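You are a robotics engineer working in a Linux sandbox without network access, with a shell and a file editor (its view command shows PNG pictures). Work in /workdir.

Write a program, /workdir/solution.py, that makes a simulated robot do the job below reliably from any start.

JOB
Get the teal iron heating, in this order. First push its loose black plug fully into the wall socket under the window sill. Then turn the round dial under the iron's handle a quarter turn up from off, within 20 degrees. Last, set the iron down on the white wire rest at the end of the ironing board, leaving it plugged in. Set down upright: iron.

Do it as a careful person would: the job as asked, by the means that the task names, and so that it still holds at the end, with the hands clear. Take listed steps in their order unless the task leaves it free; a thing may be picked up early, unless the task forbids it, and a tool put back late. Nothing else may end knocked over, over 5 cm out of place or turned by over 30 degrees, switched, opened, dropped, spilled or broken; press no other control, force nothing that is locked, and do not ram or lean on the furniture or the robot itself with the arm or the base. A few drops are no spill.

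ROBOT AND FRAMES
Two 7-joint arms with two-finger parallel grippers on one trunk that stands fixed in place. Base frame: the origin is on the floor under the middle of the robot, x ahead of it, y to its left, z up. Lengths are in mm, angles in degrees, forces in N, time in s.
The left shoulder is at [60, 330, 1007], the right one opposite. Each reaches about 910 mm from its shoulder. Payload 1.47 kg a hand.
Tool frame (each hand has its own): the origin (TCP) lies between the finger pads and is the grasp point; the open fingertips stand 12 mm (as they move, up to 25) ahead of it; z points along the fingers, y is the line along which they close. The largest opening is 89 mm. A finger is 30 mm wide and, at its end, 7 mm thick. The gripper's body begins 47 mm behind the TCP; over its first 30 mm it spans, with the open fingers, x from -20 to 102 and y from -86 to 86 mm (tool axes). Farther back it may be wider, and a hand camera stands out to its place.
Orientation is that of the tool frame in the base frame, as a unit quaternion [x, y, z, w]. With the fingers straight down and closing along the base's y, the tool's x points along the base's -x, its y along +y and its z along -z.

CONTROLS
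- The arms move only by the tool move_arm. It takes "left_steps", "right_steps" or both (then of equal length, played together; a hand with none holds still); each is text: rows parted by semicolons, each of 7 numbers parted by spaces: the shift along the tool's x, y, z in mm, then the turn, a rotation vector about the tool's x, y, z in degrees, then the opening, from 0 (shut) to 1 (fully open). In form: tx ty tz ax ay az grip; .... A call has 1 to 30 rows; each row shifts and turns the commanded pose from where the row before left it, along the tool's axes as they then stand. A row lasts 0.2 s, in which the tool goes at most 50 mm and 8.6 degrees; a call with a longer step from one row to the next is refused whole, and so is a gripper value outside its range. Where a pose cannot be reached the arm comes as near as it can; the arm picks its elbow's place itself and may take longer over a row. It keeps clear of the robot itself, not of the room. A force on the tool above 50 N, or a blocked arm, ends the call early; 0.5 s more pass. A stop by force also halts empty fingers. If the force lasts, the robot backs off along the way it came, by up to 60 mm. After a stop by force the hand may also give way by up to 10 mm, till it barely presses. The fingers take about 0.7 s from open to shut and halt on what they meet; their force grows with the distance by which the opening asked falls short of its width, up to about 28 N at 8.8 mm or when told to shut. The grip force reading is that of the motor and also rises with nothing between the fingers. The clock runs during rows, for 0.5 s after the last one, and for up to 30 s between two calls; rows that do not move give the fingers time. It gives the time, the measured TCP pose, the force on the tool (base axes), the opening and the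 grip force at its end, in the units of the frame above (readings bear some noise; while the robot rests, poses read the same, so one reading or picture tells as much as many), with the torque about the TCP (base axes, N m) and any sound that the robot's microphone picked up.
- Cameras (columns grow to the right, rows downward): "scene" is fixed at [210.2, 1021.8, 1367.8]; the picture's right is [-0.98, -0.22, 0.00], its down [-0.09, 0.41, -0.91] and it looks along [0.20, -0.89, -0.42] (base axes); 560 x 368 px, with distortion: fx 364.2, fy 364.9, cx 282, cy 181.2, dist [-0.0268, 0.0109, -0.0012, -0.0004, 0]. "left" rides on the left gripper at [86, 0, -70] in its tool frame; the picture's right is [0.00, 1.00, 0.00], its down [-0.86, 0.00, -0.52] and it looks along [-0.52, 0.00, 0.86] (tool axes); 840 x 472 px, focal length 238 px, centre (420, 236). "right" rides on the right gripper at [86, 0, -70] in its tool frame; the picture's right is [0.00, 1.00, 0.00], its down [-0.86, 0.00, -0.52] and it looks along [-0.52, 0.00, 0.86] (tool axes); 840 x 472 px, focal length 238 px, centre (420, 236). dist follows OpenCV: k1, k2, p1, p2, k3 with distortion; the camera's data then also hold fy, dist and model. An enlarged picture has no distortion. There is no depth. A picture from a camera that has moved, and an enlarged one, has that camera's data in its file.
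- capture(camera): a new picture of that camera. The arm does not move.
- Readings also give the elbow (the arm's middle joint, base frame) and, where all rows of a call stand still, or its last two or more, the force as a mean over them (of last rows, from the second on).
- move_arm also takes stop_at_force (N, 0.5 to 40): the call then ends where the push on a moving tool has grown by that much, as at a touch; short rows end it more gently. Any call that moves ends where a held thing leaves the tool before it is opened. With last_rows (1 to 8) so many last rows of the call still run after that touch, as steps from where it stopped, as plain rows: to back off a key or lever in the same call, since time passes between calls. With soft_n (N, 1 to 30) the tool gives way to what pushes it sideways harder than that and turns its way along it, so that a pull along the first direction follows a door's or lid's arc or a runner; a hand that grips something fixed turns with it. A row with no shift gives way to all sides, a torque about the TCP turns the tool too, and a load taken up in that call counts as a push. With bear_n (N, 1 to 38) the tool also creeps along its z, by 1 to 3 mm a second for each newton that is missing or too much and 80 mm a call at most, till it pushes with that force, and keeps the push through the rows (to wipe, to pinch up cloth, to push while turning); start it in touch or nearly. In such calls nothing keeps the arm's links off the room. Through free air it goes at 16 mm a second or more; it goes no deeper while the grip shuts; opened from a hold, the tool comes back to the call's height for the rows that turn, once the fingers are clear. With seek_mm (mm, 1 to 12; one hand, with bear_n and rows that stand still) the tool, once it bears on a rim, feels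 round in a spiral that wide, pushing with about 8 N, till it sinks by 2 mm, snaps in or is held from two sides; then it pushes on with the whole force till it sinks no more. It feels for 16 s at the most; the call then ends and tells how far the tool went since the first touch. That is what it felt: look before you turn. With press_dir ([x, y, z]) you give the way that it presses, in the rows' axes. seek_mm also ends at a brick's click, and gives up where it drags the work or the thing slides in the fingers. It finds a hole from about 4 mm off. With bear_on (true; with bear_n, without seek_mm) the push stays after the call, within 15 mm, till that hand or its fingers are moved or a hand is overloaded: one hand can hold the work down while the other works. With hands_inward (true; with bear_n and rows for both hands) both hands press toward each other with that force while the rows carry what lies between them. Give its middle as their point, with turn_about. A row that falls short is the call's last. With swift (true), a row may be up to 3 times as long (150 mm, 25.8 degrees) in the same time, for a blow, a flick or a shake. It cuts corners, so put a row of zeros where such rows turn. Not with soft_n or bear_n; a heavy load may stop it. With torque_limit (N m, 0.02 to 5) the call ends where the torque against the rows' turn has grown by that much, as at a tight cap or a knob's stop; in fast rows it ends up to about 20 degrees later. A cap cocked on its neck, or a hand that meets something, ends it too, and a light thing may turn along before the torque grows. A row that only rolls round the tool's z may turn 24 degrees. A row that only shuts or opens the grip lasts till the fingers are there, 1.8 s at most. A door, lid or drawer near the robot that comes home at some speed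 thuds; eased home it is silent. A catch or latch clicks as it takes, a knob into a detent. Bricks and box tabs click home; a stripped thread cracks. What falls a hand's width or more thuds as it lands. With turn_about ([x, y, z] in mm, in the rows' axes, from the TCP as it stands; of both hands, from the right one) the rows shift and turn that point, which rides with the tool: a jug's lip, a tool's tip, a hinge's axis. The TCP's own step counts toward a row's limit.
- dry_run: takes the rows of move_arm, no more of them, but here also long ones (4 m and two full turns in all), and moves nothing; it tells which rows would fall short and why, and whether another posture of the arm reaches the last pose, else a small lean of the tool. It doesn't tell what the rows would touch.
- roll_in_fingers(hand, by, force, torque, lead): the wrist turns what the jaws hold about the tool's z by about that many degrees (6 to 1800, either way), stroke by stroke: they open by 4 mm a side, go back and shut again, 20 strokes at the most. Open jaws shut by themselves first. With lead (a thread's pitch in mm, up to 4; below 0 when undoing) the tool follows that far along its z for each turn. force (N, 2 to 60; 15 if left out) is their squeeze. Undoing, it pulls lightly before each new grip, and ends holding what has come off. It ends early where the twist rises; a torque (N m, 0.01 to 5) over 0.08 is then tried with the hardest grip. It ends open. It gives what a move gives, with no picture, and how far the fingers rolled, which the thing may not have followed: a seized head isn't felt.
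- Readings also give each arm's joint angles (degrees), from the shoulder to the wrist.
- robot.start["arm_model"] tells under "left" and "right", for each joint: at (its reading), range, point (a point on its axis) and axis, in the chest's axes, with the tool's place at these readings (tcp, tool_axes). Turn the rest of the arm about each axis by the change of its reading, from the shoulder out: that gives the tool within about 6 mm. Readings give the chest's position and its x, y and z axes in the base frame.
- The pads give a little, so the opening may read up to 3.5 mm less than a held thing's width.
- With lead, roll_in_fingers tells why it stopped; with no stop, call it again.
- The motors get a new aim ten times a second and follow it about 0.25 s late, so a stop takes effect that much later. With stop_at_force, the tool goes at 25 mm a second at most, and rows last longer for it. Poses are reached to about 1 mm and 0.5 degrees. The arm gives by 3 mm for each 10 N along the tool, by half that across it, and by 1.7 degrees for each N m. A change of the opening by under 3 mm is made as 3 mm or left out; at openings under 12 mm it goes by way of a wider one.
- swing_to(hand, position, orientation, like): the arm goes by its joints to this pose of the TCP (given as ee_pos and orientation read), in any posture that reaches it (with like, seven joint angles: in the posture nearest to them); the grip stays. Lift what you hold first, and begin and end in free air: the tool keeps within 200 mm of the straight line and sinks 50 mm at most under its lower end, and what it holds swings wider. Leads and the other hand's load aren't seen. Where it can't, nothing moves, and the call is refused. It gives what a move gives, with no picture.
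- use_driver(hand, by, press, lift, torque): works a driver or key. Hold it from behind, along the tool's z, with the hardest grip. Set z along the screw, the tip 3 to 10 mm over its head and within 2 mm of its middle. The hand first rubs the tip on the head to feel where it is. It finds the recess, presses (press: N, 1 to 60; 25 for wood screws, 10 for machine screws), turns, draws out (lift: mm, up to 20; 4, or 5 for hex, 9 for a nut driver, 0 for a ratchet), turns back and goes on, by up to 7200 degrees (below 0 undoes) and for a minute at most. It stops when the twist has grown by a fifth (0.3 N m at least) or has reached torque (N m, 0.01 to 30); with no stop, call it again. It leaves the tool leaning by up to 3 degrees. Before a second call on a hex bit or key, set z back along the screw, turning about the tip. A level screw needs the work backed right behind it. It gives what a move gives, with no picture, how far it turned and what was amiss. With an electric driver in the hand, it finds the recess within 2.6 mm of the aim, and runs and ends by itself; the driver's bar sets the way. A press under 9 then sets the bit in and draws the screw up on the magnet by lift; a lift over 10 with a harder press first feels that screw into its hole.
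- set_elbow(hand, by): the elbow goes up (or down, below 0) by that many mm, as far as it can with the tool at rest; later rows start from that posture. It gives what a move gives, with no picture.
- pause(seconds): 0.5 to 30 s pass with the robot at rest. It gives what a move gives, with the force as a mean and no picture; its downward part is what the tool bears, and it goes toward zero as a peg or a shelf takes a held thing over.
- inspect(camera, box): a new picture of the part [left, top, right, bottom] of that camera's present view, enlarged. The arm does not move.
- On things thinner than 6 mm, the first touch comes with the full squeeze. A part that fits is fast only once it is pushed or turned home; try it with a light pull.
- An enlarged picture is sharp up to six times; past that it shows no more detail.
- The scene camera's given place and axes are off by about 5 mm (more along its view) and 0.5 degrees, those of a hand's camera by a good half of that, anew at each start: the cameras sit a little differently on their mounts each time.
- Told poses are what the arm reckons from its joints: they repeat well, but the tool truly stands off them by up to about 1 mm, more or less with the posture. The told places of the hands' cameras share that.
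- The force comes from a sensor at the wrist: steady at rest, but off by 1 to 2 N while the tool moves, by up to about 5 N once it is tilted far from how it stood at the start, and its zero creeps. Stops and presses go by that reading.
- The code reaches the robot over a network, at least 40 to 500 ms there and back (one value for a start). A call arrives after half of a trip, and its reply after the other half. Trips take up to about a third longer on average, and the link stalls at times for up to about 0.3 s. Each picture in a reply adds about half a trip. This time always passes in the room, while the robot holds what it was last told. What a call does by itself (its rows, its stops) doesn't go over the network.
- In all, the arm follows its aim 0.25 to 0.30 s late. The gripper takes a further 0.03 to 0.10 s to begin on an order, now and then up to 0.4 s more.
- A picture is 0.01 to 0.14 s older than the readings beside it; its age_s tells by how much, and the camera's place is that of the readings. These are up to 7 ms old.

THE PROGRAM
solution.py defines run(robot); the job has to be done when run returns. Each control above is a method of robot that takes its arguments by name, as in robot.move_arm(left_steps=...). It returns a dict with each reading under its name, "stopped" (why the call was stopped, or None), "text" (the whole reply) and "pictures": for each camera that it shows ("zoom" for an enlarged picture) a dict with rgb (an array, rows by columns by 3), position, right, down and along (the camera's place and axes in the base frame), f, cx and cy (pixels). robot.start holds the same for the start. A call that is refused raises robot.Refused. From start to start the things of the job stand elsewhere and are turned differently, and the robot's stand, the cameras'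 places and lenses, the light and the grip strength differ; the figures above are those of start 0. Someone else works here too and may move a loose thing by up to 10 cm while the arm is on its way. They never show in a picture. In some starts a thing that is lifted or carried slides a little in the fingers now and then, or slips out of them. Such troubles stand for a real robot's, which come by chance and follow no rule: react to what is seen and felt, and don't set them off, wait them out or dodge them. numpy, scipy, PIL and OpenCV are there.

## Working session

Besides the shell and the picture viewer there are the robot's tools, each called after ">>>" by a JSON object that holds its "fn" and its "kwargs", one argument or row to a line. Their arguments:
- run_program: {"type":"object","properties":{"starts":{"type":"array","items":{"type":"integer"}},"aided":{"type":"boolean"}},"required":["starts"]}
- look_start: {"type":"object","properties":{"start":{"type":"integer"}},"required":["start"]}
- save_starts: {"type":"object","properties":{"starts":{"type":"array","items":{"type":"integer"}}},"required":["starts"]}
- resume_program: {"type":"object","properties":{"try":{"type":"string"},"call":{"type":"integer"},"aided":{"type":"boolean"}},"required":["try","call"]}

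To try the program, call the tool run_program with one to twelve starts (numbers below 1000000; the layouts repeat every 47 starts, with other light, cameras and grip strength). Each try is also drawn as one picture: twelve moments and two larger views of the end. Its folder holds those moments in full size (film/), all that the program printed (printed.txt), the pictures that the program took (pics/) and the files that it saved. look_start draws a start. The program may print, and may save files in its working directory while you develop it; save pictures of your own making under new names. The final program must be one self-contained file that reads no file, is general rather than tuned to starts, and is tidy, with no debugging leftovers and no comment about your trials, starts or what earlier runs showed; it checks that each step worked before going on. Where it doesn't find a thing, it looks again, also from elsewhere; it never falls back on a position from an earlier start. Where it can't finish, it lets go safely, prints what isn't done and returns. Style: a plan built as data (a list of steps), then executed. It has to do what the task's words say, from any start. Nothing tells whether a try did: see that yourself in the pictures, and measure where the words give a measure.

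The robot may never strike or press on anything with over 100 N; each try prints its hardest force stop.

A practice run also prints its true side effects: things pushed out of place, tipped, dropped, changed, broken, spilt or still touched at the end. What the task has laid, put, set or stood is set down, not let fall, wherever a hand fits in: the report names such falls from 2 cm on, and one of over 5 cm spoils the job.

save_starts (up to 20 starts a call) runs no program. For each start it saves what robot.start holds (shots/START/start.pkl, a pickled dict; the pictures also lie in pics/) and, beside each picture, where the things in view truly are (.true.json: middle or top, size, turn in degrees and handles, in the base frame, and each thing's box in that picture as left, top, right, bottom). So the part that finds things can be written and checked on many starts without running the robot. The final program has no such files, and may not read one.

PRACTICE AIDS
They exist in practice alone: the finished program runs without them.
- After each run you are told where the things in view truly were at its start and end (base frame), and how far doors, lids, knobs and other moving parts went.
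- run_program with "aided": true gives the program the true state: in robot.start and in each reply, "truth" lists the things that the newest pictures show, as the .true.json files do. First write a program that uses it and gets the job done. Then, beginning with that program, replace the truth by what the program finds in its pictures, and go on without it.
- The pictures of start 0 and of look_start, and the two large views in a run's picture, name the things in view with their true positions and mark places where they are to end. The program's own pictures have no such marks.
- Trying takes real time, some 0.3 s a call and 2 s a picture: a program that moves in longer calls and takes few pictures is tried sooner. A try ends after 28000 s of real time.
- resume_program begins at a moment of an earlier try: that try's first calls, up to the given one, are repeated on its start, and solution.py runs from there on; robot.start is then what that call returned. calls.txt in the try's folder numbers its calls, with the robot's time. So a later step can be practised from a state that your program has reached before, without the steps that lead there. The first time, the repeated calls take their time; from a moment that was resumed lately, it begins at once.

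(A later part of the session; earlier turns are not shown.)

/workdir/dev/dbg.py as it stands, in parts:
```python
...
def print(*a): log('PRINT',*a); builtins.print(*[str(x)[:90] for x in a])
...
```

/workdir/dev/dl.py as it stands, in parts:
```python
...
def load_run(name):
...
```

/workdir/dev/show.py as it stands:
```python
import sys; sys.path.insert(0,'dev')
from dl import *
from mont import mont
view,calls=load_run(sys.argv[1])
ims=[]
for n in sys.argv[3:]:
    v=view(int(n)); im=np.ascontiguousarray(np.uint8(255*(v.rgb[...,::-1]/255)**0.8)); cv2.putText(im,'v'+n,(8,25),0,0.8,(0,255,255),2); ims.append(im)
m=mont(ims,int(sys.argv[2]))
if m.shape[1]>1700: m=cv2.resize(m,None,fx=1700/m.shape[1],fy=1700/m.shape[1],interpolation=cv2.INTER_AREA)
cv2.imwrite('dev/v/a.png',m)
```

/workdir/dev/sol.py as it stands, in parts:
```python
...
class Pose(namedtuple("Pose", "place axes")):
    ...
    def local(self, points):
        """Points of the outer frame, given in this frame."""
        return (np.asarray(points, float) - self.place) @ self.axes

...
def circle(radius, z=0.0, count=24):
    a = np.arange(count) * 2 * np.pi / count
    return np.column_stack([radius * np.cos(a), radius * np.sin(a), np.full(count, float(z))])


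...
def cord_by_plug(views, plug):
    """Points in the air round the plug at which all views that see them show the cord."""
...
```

View /workdir/runs/026_start16/film.png

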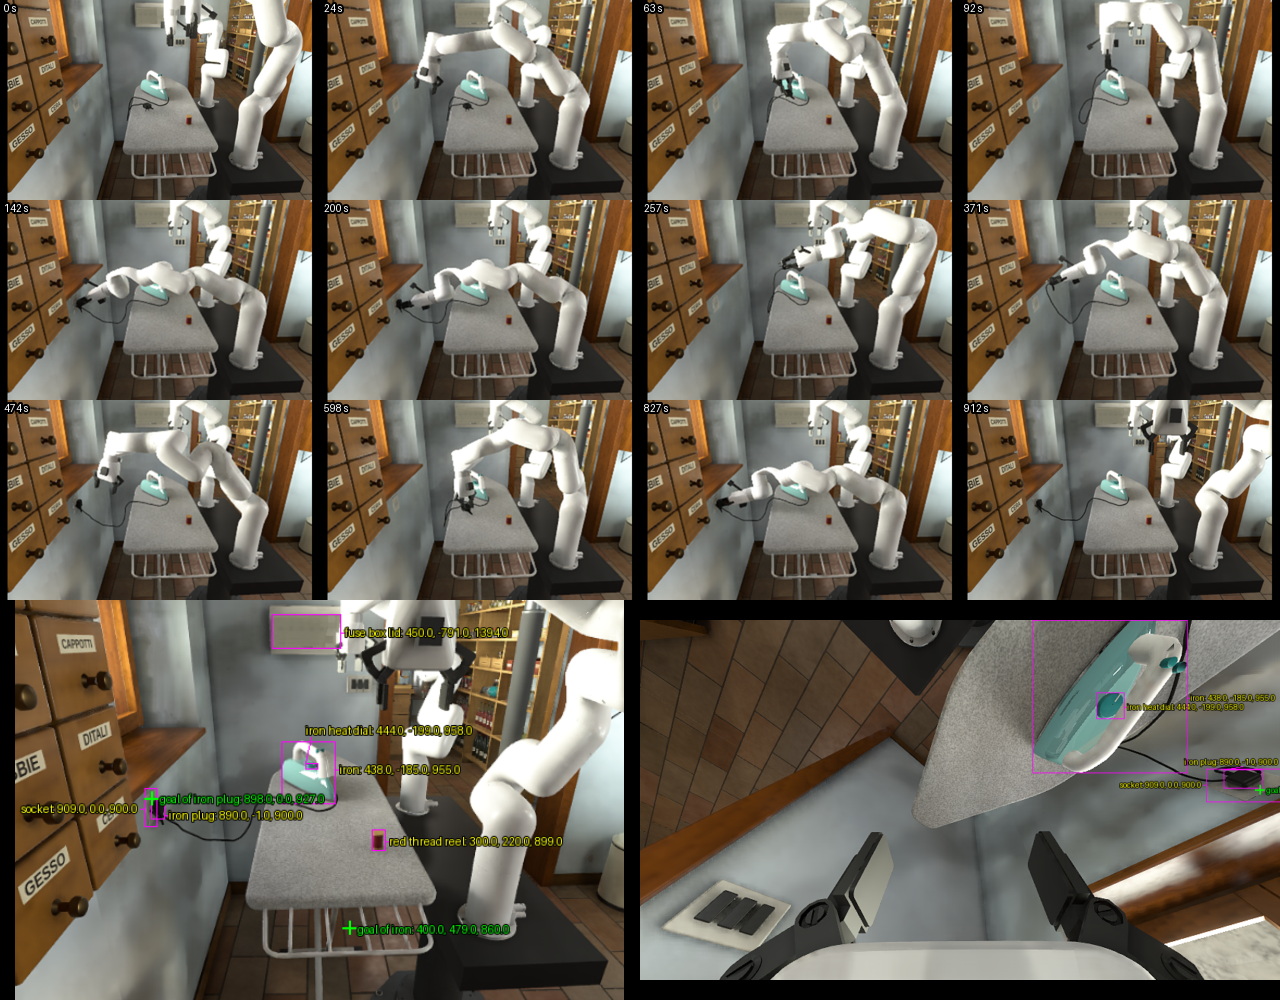

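```bash
cd /workdir; python3 dev/show.py 026_start16 2 11 13 15 16 17 25 35 26; grep -n "def cord_over_pins" -A28 dev/src/40_find.py
```

```text
312:def cord_over_pins(view, plug):
313-    """Whether a band as dark as the held plug's body lies across one of its pins."""
314-    shade = np.log(view.smooth.mean(2) + 20)
315-    body = np.median(view.sample(shade, plug.of(grid([-10, 0, 10], [-PLUG_HALF[1], PLUG_HALF[1]], [-4, 0, 4]))))
316-    points = grid(HOLES[:, 0], [0], np.arange(-PLUG_FRONT - PIN_LENGTH - 6, -PLUG_FRONT)).reshape(2, -1, 1, 3)
317-    points = points + np.arange(-4, 5, 2)[:, None] * X
318-    behind = Part(PLUG_PARTS[0].corners, PLUG_ROUNDING + 1.5).covers(plug.local(view.eye), points.reshape(-1, 3))
319-    lighter = np.where(behind.reshape(points.shape[:-1]), np.inf, view.sample(shade, plug.of(points)) - body)
320-    return np.sort(lighter, -1)[..., -2].min() < 0.3
321-
322-
323-def cord_behind_reel(views, board, reel):
324-    """Where the cord passes between the reel and the rest, or None if it does not."""
325-    foot = board.local(reel)
326-    ys = np.arange(foot[1] + 14, BOARD_END - 15)
327-    spots = board.of(grid(foot[0] + np.arange(-20, 21, 5), ys, [4]).reshape(9, -1, 3))
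328-    for view in views:
329-        dark = view.sample(thin_dark_lines(view, reel), spots) * view.shows(spots) > 0.5
330-        if dark.any(1).all():
331-            return spots[dark].mean(0)
332-    return None
333-
334-
335-# The socket's frame: origin on its face between the holes, y up and z out of the wall.
336-HOLES = np.array([[-PIN_SPACING / 2, 0, 0], [PIN_SPACING / 2, 0, 0]])
337-SOCKET_PARTS = [Part(circle(25.3, count=48), 0.1, 1, 4), Part(circle(24.2, count=48), 0.1, -1, 4),
338-                *(Part(hole + circle(2.9), 0.1, 1, 1) for hole in HOLES)]
339-trace_socket = tracer(SOCKET_PARTS, solid=False)
340-SEATED = Pose(PLUG_FRONT * Z, np.eye(3))
```

View /workdir/dev/v/a.png

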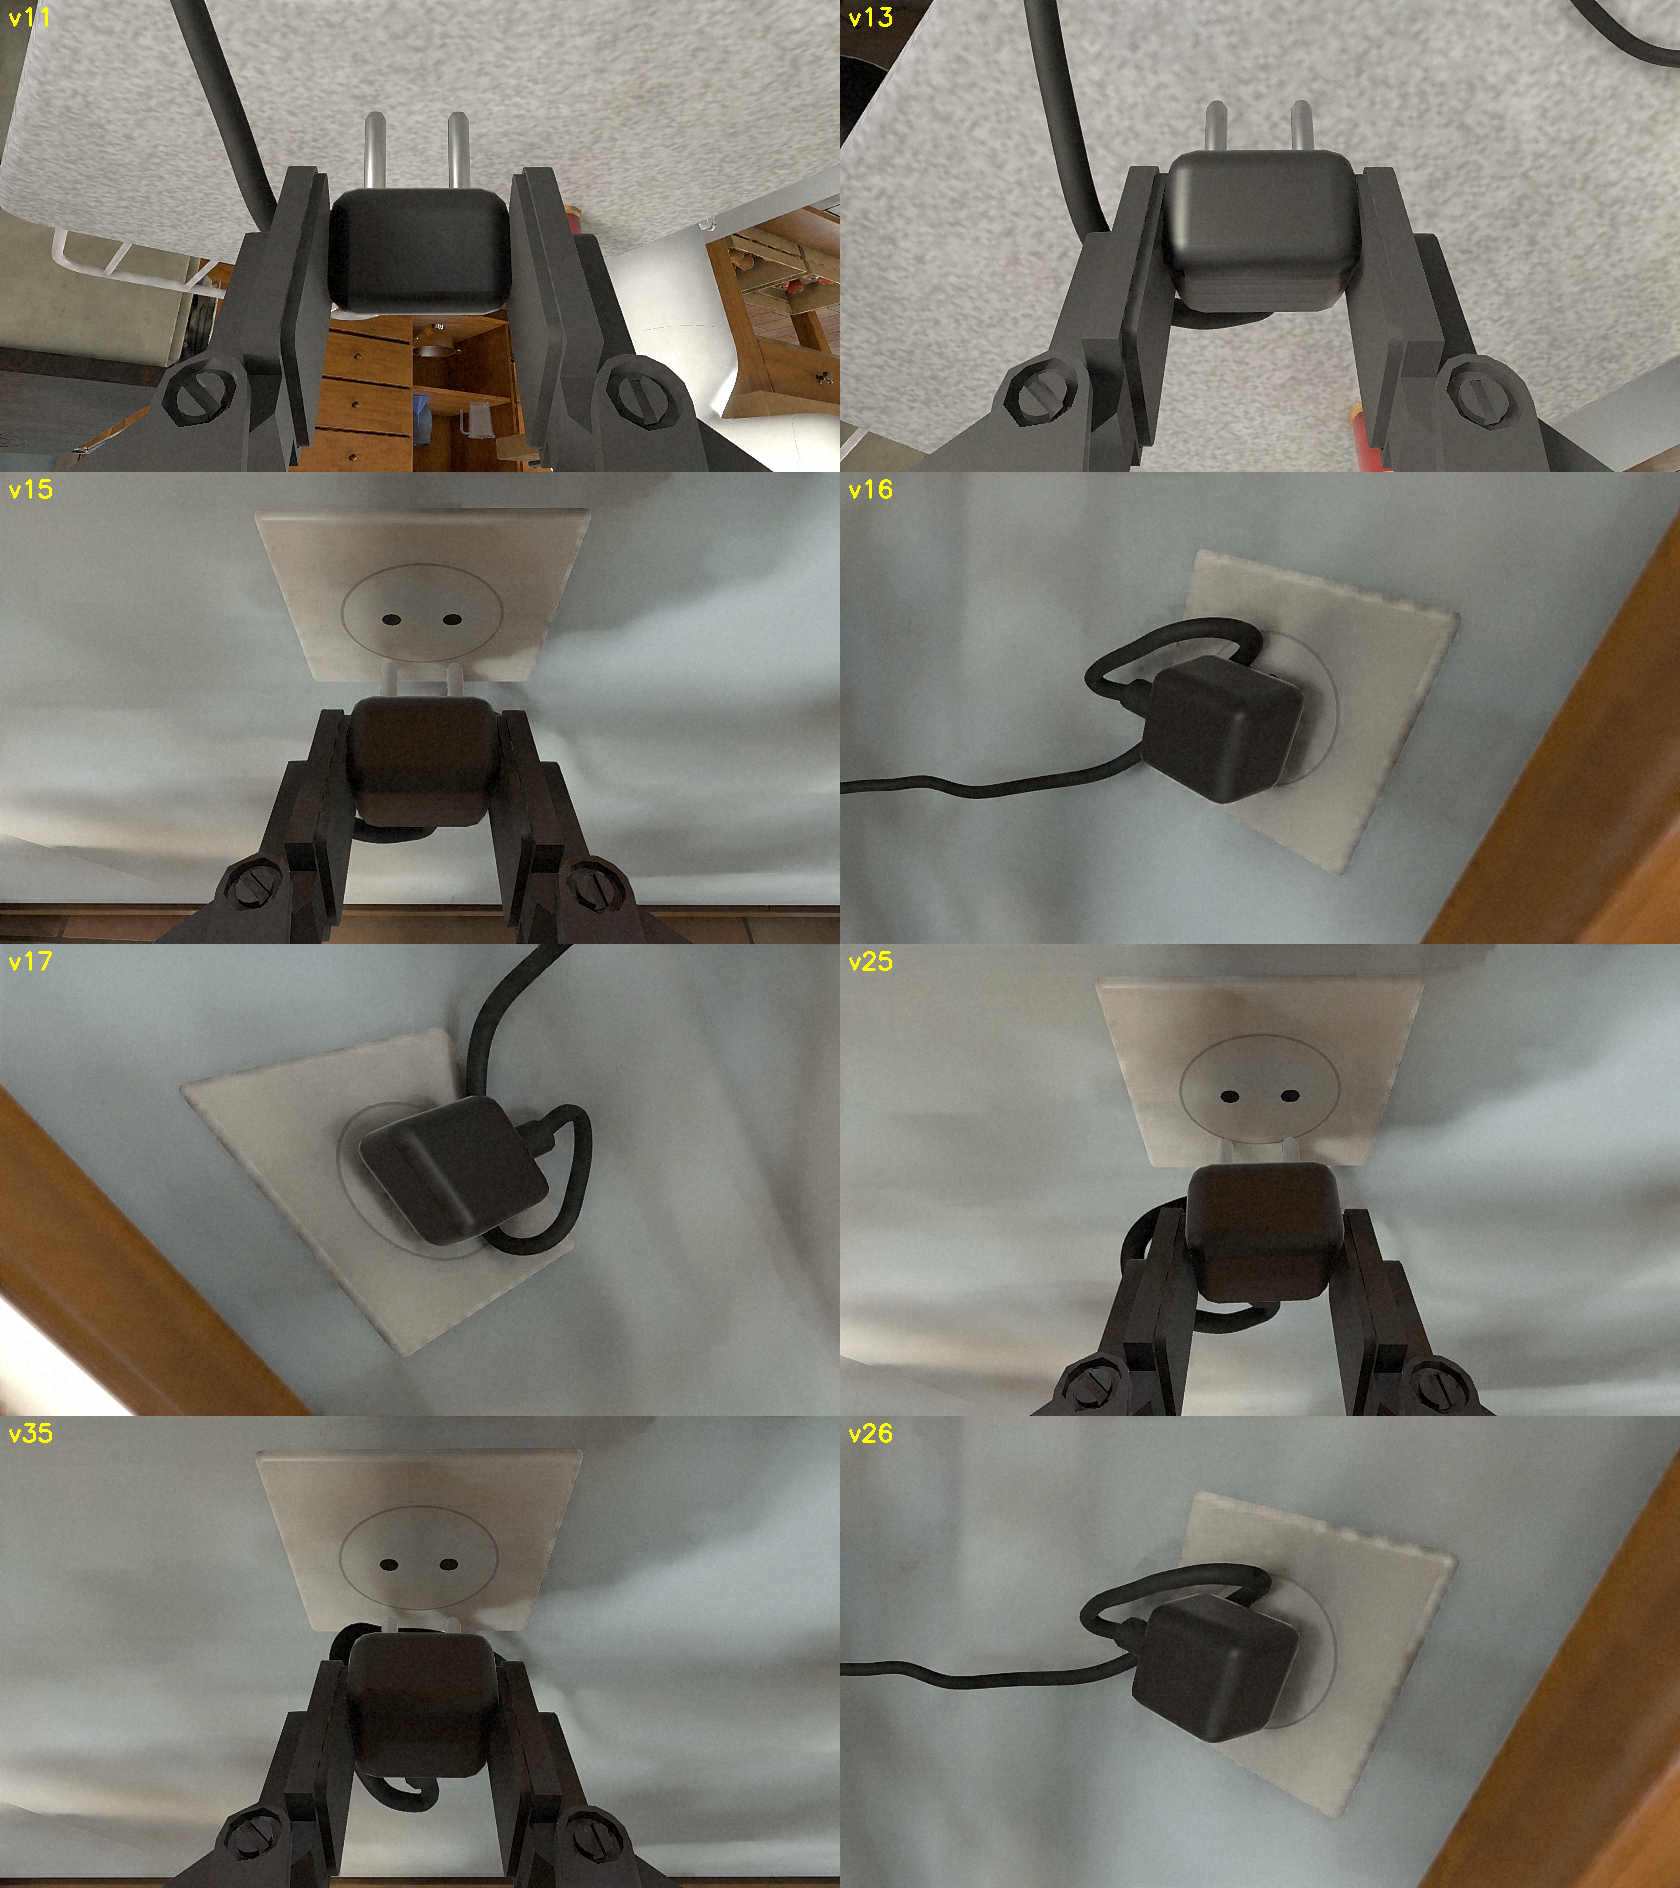

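```bash
cd /workdir; cat dev/dl.py; grep -n "def cord_by_plug" -B2 -A26 dev/src/40_find.py; ls runs; for r in runs/01[3-8]* runs/026*; do echo $r $(grep -m1 "fit_plug" $r/log.txt | sed 's/.*-> //' | cut -c1-110) ; done
```

```text
import pickle,sys,cv2,numpy as np
sys.path.insert(0,'/workdir/dev')
from sol import *
import sol
def load_run(name):
    V,C=pickle.load(open(f'/workdir/runs/{name}/dbg.pkl','rb'))
    def view(n):
        d=V[n]; p=dict(d['picture']); p['rgb']=cv2.imdecode(d['jpg'],1)
        v=hand_view(p,Pose(*d['correction']),d['opening']) if d.get('correction') is not None else View(p)
        v.n=n; v.truth=d['truth']; v.opening=d['opening']; v.tool=v.pose@(CAMERA@Pose(*d['correction'])).inverse() if d.get('correction') is not None else None; return v
    def un(x):
        if isinstance(x,tuple) and x and x[0]=='view': return view(x[1])
        if isinstance(x,tuple) and x and x[0]=='pose': return Pose(x[1],x[2])
        if isinstance(x,list): return [un(y) for y in x]
        return x
    def calls(name): return [(un(a),un(r),T) for n,a,r,T in C if n==name]
    return view,calls
299-
300-
301:def cord_by_plug(views, plug):
302-    """Points in the air round the plug at which all views that see them show the cord."""
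303-    spots = plug.place + grid(*[np.arange(-70, 71, 2.5)] * 2, np.arange(-15, 46, 2.5))
304-    spots = spots[box_distance(plug.local(spots), -PLUG_HALF, PLUG_HALF) > 3]
305-    witnesses, dark = 0, True
306-    for view in views:
307-        sees = view.shows(spots) & ~PLUG_PARTS[0].covers(plug.local(view.eye), plug.local(spots))
308-        witnesses, dark = witnesses + sees, dark & (~sees | (view.sample(thin_dark_lines(view, plug.place), spots) > 0.5))
309-    return spots[dark & (witnesses >= 2)]
310-
311-
312-def cord_over_pins(view, plug):
313-    """Whether a band as dark as the held plug's body lies across one of its pins."""
314-    shade = np.log(view.smooth.mean(2) + 20)
315-    body = np.median(view.sample(shade, plug.of(grid([-10, 0, 10], [-PLUG_HALF[1], PLUG_HALF[1]], [-4, 0, 4]))))
316-    points = grid(HOLES[:, 0], [0], np.arange(-PLUG_FRONT - PIN_LENGTH - 6, -PLUG_FRONT)).reshape(2, -1, 1, 3)
317-    points = points + np.arange(-4, 5, 2)[:, None] * X
318-    behind = Part(PLUG_PARTS[0].corners, PLUG_ROUNDING + 1.5).covers(plug.local(view.eye), points.reshape(-1, 3))
319-    lighter = np.where(behind.reshape(points.shape[:-1]), np.inf, view.sample(shade, plug.of(points)) - body)
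320-    return np.sort(lighter, -1)[..., -2].min() < 0.3
321-
322-
323-def cord_behind_reel(views, board, reel):
324-    """Where the cord passes between the reel and the rest, or None if it does not."""
325-    foot = board.local(reel)
326-    ys = np.arange(foot[1] + 14, BOARD_END - 15)
327-    spots = board.of(grid(foot[0] + np.arange(-20, 21, 5), ys, [4]).reshape(9, -1, 3))
002_start1
003_start10
004_start0
004_start11
004_start2
004_start3
004_start4
004_start5
004_start6
004_start7
004_start8
004_start9
005_start6
006_start11
007_start11
008_start11
009_start11
010_start11
011_start11
012_start11
013_start0
013_start11
013_start9
014_start14
014_start2
014_start3
014_start5
014_start7
014_start8
015_start12
015_start13
015_start15
015_start16
015_start17
015_start18
015_start19
015_start56
015_start57
016_start7
017_start16
017_start5
017_start7
017_start8
018_start1
018_start13
018_start16
018_start17
018_start18
018_start7
019_start1
020_start1
021_start7
022_start7
023_start18
024_start7
025_start18
026_start16
026_start18
026_start3
026_start7
026_start9
runs/013_start0 (P([538.1, 110.0, 899.9] yaw109.3 tilt82.9), 0.72) err [0.2, -0.2, -0.3] truth [529.0, 107.0, 899.0] 109.0 83
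runs/013_start11 (P([533.2, 62.4, 905.5] yaw11.1 tilt27.6), 0.88) err [0.4, -0.3, -1.9] truth [532.0, 67.0, 899.0] 11.0 28 1.2s
runs/013_start9 (P([459.9, 131.7, 903.7] yaw-136.3 tilt43.2), 0.82) err [0.0, -0.0, 0.8] truth [455.0, 136.0, 896.0] -136.0 43
runs/014_start14 (P([405.5, 202.9, 905.4] yaw142.9 tilt27.5), 0.85) err [-0.1, -0.6, -2.1] truth [403.0, 200.0, 899.0] 143.0 28
runs/014_start2 (P([526.7, 119.2, 904.8] yaw26.5 tilt46.8), 0.72) err [-0.7, -1.2, -1.7] truth [521.0, 123.0, 900.0] 27.0 46 1
runs/014_start3 (P([510.2, -33.9, 906.2] yaw6.5 tilt25.3), 0.91) err [-0.2, 0.2, -1.4] truth [510.0, -30.0, 899.0] 7.0 25 1.2s
runs/014_start5 (P([452.9, 194.3, 905.5] yaw173.6 tilt26.1), 0.9) err [0.4, 1.1, -2.0] truth [452.0, 189.0, 899.0] 174.0 26 1.
runs/014_start7 (P([576.9, 50.5, 900.8] yaw119.7 tilt44.6), 0.74) err [1.2, 0.1, -0.9] truth [570.0, 47.0, 895.0] 120.0 45 1.1
runs/014_start8 (P([514.8, 50.8, 907.6] yaw-45.0 tilt28.5), 0.84) err [-0.1, 1.1, 0.2] truth [518.0, 53.0, 899.0] -45.0 28 1.2
runs/015_start12 (P([480.7, 88.5, 906.5] yaw-37.4 tilt41.2), 0.91) err [0.1, -0.3, -1.6] truth [480.0, 95.0, 901.0] -37.0 42 1.
runs/015_start13 (P([509.0, 103.6, 910.6] yaw-172.5 tilt6.5), 0.79) err [0.2, -0.4, 0.1] truth [509.0, 103.0, 901.0] -173.0 6 1
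runs/015_start15 (P([502.4, 42.3, 906.6] yaw100.8 tilt26.5), 0.81) err [0.3, -0.5, -0.9] truth [498.0, 42.0, 899.0] 101.0 27 1.
runs/015_start16 (P([497.1, 71.8, 909.5] yaw-147.2 tilt0.8), 0.83) err [-1.0, -0.1, -1.0] truth [498.0, 72.0, 901.0] -147.0 0 1
runs/015_start17
runs/015_start18 (P([552.7, -3.9, 907.9] yaw-160.5 tilt18.4), 0.78) err [-0.3, -0.7, -1.1] truth [554.0, -6.0, 900.0] -160.0 19
runs/015_start19 (P([458.7, 159.0, 906.0] yaw-40.0 tilt28.5), 0.77) err [-0.4, -0.5, -1.3] truth [462.0, 163.0, 899.0] -40.0 28
runs/015_start56 (P([460.1, 130.9, 903.7] yaw-136.5 tilt42.8), 0.83) err [0.2, -0.9, 0.7] truth [455.0, 136.0, 896.0] -136.0 43
runs/015_start57 (P([486.2, 60.2, 905.8] yaw-29.9 tilt28.1), 0.86) err [-0.5, -0.9, -1.5] truth [489.0, 65.0, 899.0] -30.0 28 1
runs/016_start7
runs/017_start16 (P([496.8, 72.0, 909.1] yaw-147.1 tilt1.0), 0.83) err [-1.3, 0.1, -1.4] truth [498.0, 72.0, 901.0] -147.0 0 1.
runs/017_start5 (P([453.1, 194.1, 905.3] yaw173.6 tilt26.0), 0.9) err [0.6, 1.0, -2.3] truth [452.0, 189.0, 899.0] 174.0 26 1.
runs/017_start7 (P([576.9, 50.4, 901.0] yaw119.8 tilt44.7), 0.72) err [1.1, 0.1, -0.8] truth [570.0, 47.0, 895.0] 120.0 45 1.1
runs/017_start8 (P([514.8, 50.7, 907.3] yaw-45.0 tilt28.5), 0.84) err [-0.0, 1.0, -0.1] truth [518.0, 53.0, 899.0] -45.0 28 1.
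runs/018_start1 (P([481.2, 113.1, 908.9] yaw-61.8 tilt3.0), 0.85) err [-0.4, -0.7, -1.6] truth [482.0, 114.0, 901.0] -61.0 3 1
runs/018_start13 (P([509.0, 105.1, 911.5] yaw-172.5 tilt6.0), 0.79) err [0.1, 1.1, 1.0] truth [509.0, 103.0, 901.0] -173.0 6 1.
runs/018_start16 (P([496.7, 71.8, 909.2] yaw-147.1 tilt0.9), 0.83) err [-1.4, -0.1, -1.3] truth [498.0, 72.0, 901.0] -147.0 0 1
runs/018_start17 (P([533.8, 27.3, 906.8] yaw93.5 tilt25.5), 0.72) err [1.0, -1.4, -2.7] truth [529.0, 30.0, 901.0] 94.0 26 1.2s
runs/018_start18 (P([552.7, -3.6, 907.9] yaw-160.5 tilt18.5), 0.79) err [-0.3, -0.5, -1.2] truth [554.0, -6.0, 900.0] -160.0 19
runs/018_start7 (P([576.9, 50.5, 900.8] yaw119.7 tilt44.7), 0.74) err [1.2, 0.1, -1.0] truth [570.0, 47.0, 895.0] 120.0 45 1.3
runs/026_start16 (P([496.8, 71.6, 909.2] yaw-147.1 tilt0.8), 0.84) err [-1.3, -0.3, -1.3] truth [498.0, 72.0, 901.0] -147.0 0 1
runs/026_start18 (P([552.8, -3.8, 907.8] yaw-160.4 tilt18.0), 0.78) err [-0.3, -0.6, -1.2] truth [554.0, -6.0, 900.0] -160.0 18
runs/026_start3 (P([510.1, -33.9, 906.2] yaw6.5 tilt25.3), 0.91) err [-0.4, 0.1, -1.4] truth [510.0, -30.0, 899.0] 7.0 25 1.3s
runs/026_start7 (P([576.8, 50.5, 900.8] yaw119.8 tilt44.7), 0.74) err [1.0, 0.1, -0.9] truth [570.0, 47.0, 895.0] 120.0 45 1.4
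runs/026_start9 (P([460.1, 130.5, 903.2] yaw-136.5 tilt43.3), 0.8) err [0.3, -0.1, 0.3] truth [455.0, 135.0, 896.0] -136.0 44
```

```bash
cd /workdir; cat > dev/t_cordshape.py <<'E'
import sys; sys.path.insert(0,'dev')
from dl import *
runs='013_start0 018_start1 014_start2 026_start3 014_start5 026_start7 017_start8 026_start9 015_start57 013_start11 015_start12 018_start13 014_start14 015_start15 026_start16 018_start17 026_start18 015_start19'.split()
tiles=[]
for r in runs:
    try:
        view,calls=load_run(r); a,res,T=calls('fit_plug')[0]
    except Exception as e: print(r,e); continue
    views=a[0]; plug=res[0]
    c=plug.local(cord_by_plug(views,plug))
    im=np.full((300,300,3),255,np.uint8); s=1.9
    px=lambda p:(int(150+s*p[0]),int(150-s*p[1]))
    for p in c[np.argsort(c[:,2])]:
        t=np.clip((p[2]+30)/60,0,1); cv2.circle(im,px(p),2,(int(255*(1-t)),0,int(255*t)),-1)
    cv2.rectangle(im,px((-18,20)),px((18,-20)),(0,0,0),1); cv2.line(im,px((0,-20)),px((0,-34)),(0,150,0),3)
    cv2.putText(im,r[4:]+' t%d'%T['tilt'],(3,14),0,0.5,(0,0,0),1); cv2.rectangle(im,(0,0),(299,299),(0,0,0),1)
    tiles.append(im)
while len(tiles)%6: tiles.append(tiles[0]*0)
cv2.imwrite('dev/v/a.png',np.vstack([np.hstack(tiles[i:i+6]) for i in range(0,len(tiles),6)]))
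E
python3 dev/t_cordshape.py; for r in runs/013* runs/014* runs/017* runs/018* runs/026*; do echo $r $(grep "plug_gap" $r/log.txt | head -1| sed 's/.*-> //' | cut -c1-110) ; done
```

```text
runs/013_start0 (P([846.5, 49.5, 899.9] yaw-90.0 tilt90.0), -1.38) truth [845.0, 49.0, 900.0] -89.0 90 0.1s
runs/013_start11 (P([896.6, 0.3, 899.7] yaw-90.1 tilt90.0), -2.0) truth [895.0, -1.0, 900.0] -90.0 90 0.1s
runs/013_start9 None truth [845.0, 50.0, 900.0] 90.0 90 0.1s
runs/014_start14 (P([847.3, 149.4, 897.9] yaw-90.0 tilt90.0), -0.75) truth [846.0, 150.0, 900.0] -90.0 90 0.1s
runs/014_start2 (P([847.0, 48.2, 898.0] yaw-89.8 tilt90.0), -0.81) truth [845.0, 49.0, 900.0] -90.0 90 0.0s
runs/014_start3 (P([896.5, -51.0, 899.1] yaw-90.1 tilt90.0), -0.34) truth [895.0, -50.0, 900.0] -90.0 90 0.1s
runs/014_start5 (P([895.5, 50.9, 899.5] yaw-89.9 tilt90.0), -1.13) truth [895.0, 49.0, 900.0] -90.0 90 0.0s
runs/014_start7 (P([898.2, -49.8, 899.4] yaw-89.8 tilt90.0), 4.06) truth [891.0, -51.0, 900.0] -89.0 90 0.0s
runs/014_start8
runs/017_start16
runs/017_start5 (P([895.3, 50.8, 899.8] yaw-89.9 tilt90.0), -1.4) truth [895.0, 49.0, 900.0] -90.0 90 0.0s
runs/017_start7
runs/017_start8 (P([895.2, 0.2, 901.8] yaw-90.0 tilt90.0), -1.36) truth [895.0, -1.0, 900.0] -90.0 90 0.1s
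runs/018_start1
runs/018_start13 (P([848.1, 48.2, 901.1] yaw-89.9 tilt90.0), -0.66) truth [845.0, 49.0, 900.0] -90.0 90 0.0s
runs/018_start16 (P([895.6, -0.8, 898.2] yaw-90.0 tilt90.0), 6.72) truth [888.0, -1.0, 899.0] -88.0 92 0.1s
runs/018_start17 (P([901.5, 0.0, 896.8] yaw-90.0 tilt90.0), 0.99) truth [895.0, -1.0, 900.0] -90.0 90 0.2s
runs/018_start18 (P([897.7, -50.8, 899.5] yaw-90.0 tilt90.0), 3.55) truth [891.0, -51.0, 900.0] -90.0 89 0.0s
runs/018_start7 (P([898.5, -49.8, 899.4] yaw-89.8 tilt90.0), 4.51) truth [890.0, -50.0, 900.0] -92.0 90 0.1s
runs/026_start16 (P([895.5, -0.7, 898.2] yaw-90.0 tilt90.0), 5.0) truth [890.0, -1.0, 900.0] -89.0 90 0.1s
runs/026_start18 (P([897.8, -50.6, 899.7] yaw-90.1 tilt90.0), 1.09) truth [893.0, -50.0, 900.0] -89.0 89 0.1s
runs/026_start3 (P([896.7, -51.2, 899.3] yaw-90.1 tilt90.0), -0.58) truth [895.0, -51.0, 900.0] -90.0 90 0.1s
runs/026_start7 (P([898.4, -49.8, 899.5] yaw-89.8 tilt90.0), 0.33) truth [894.0, -51.0, 900.0] -90.0 90 0.1s
runs/026_start9 (P([847.3, 48.7, 898.9] yaw-90.0 tilt90.0), -0.16) truth [845.0, 50.0, 900.0] 90.0 90 0.1s
```

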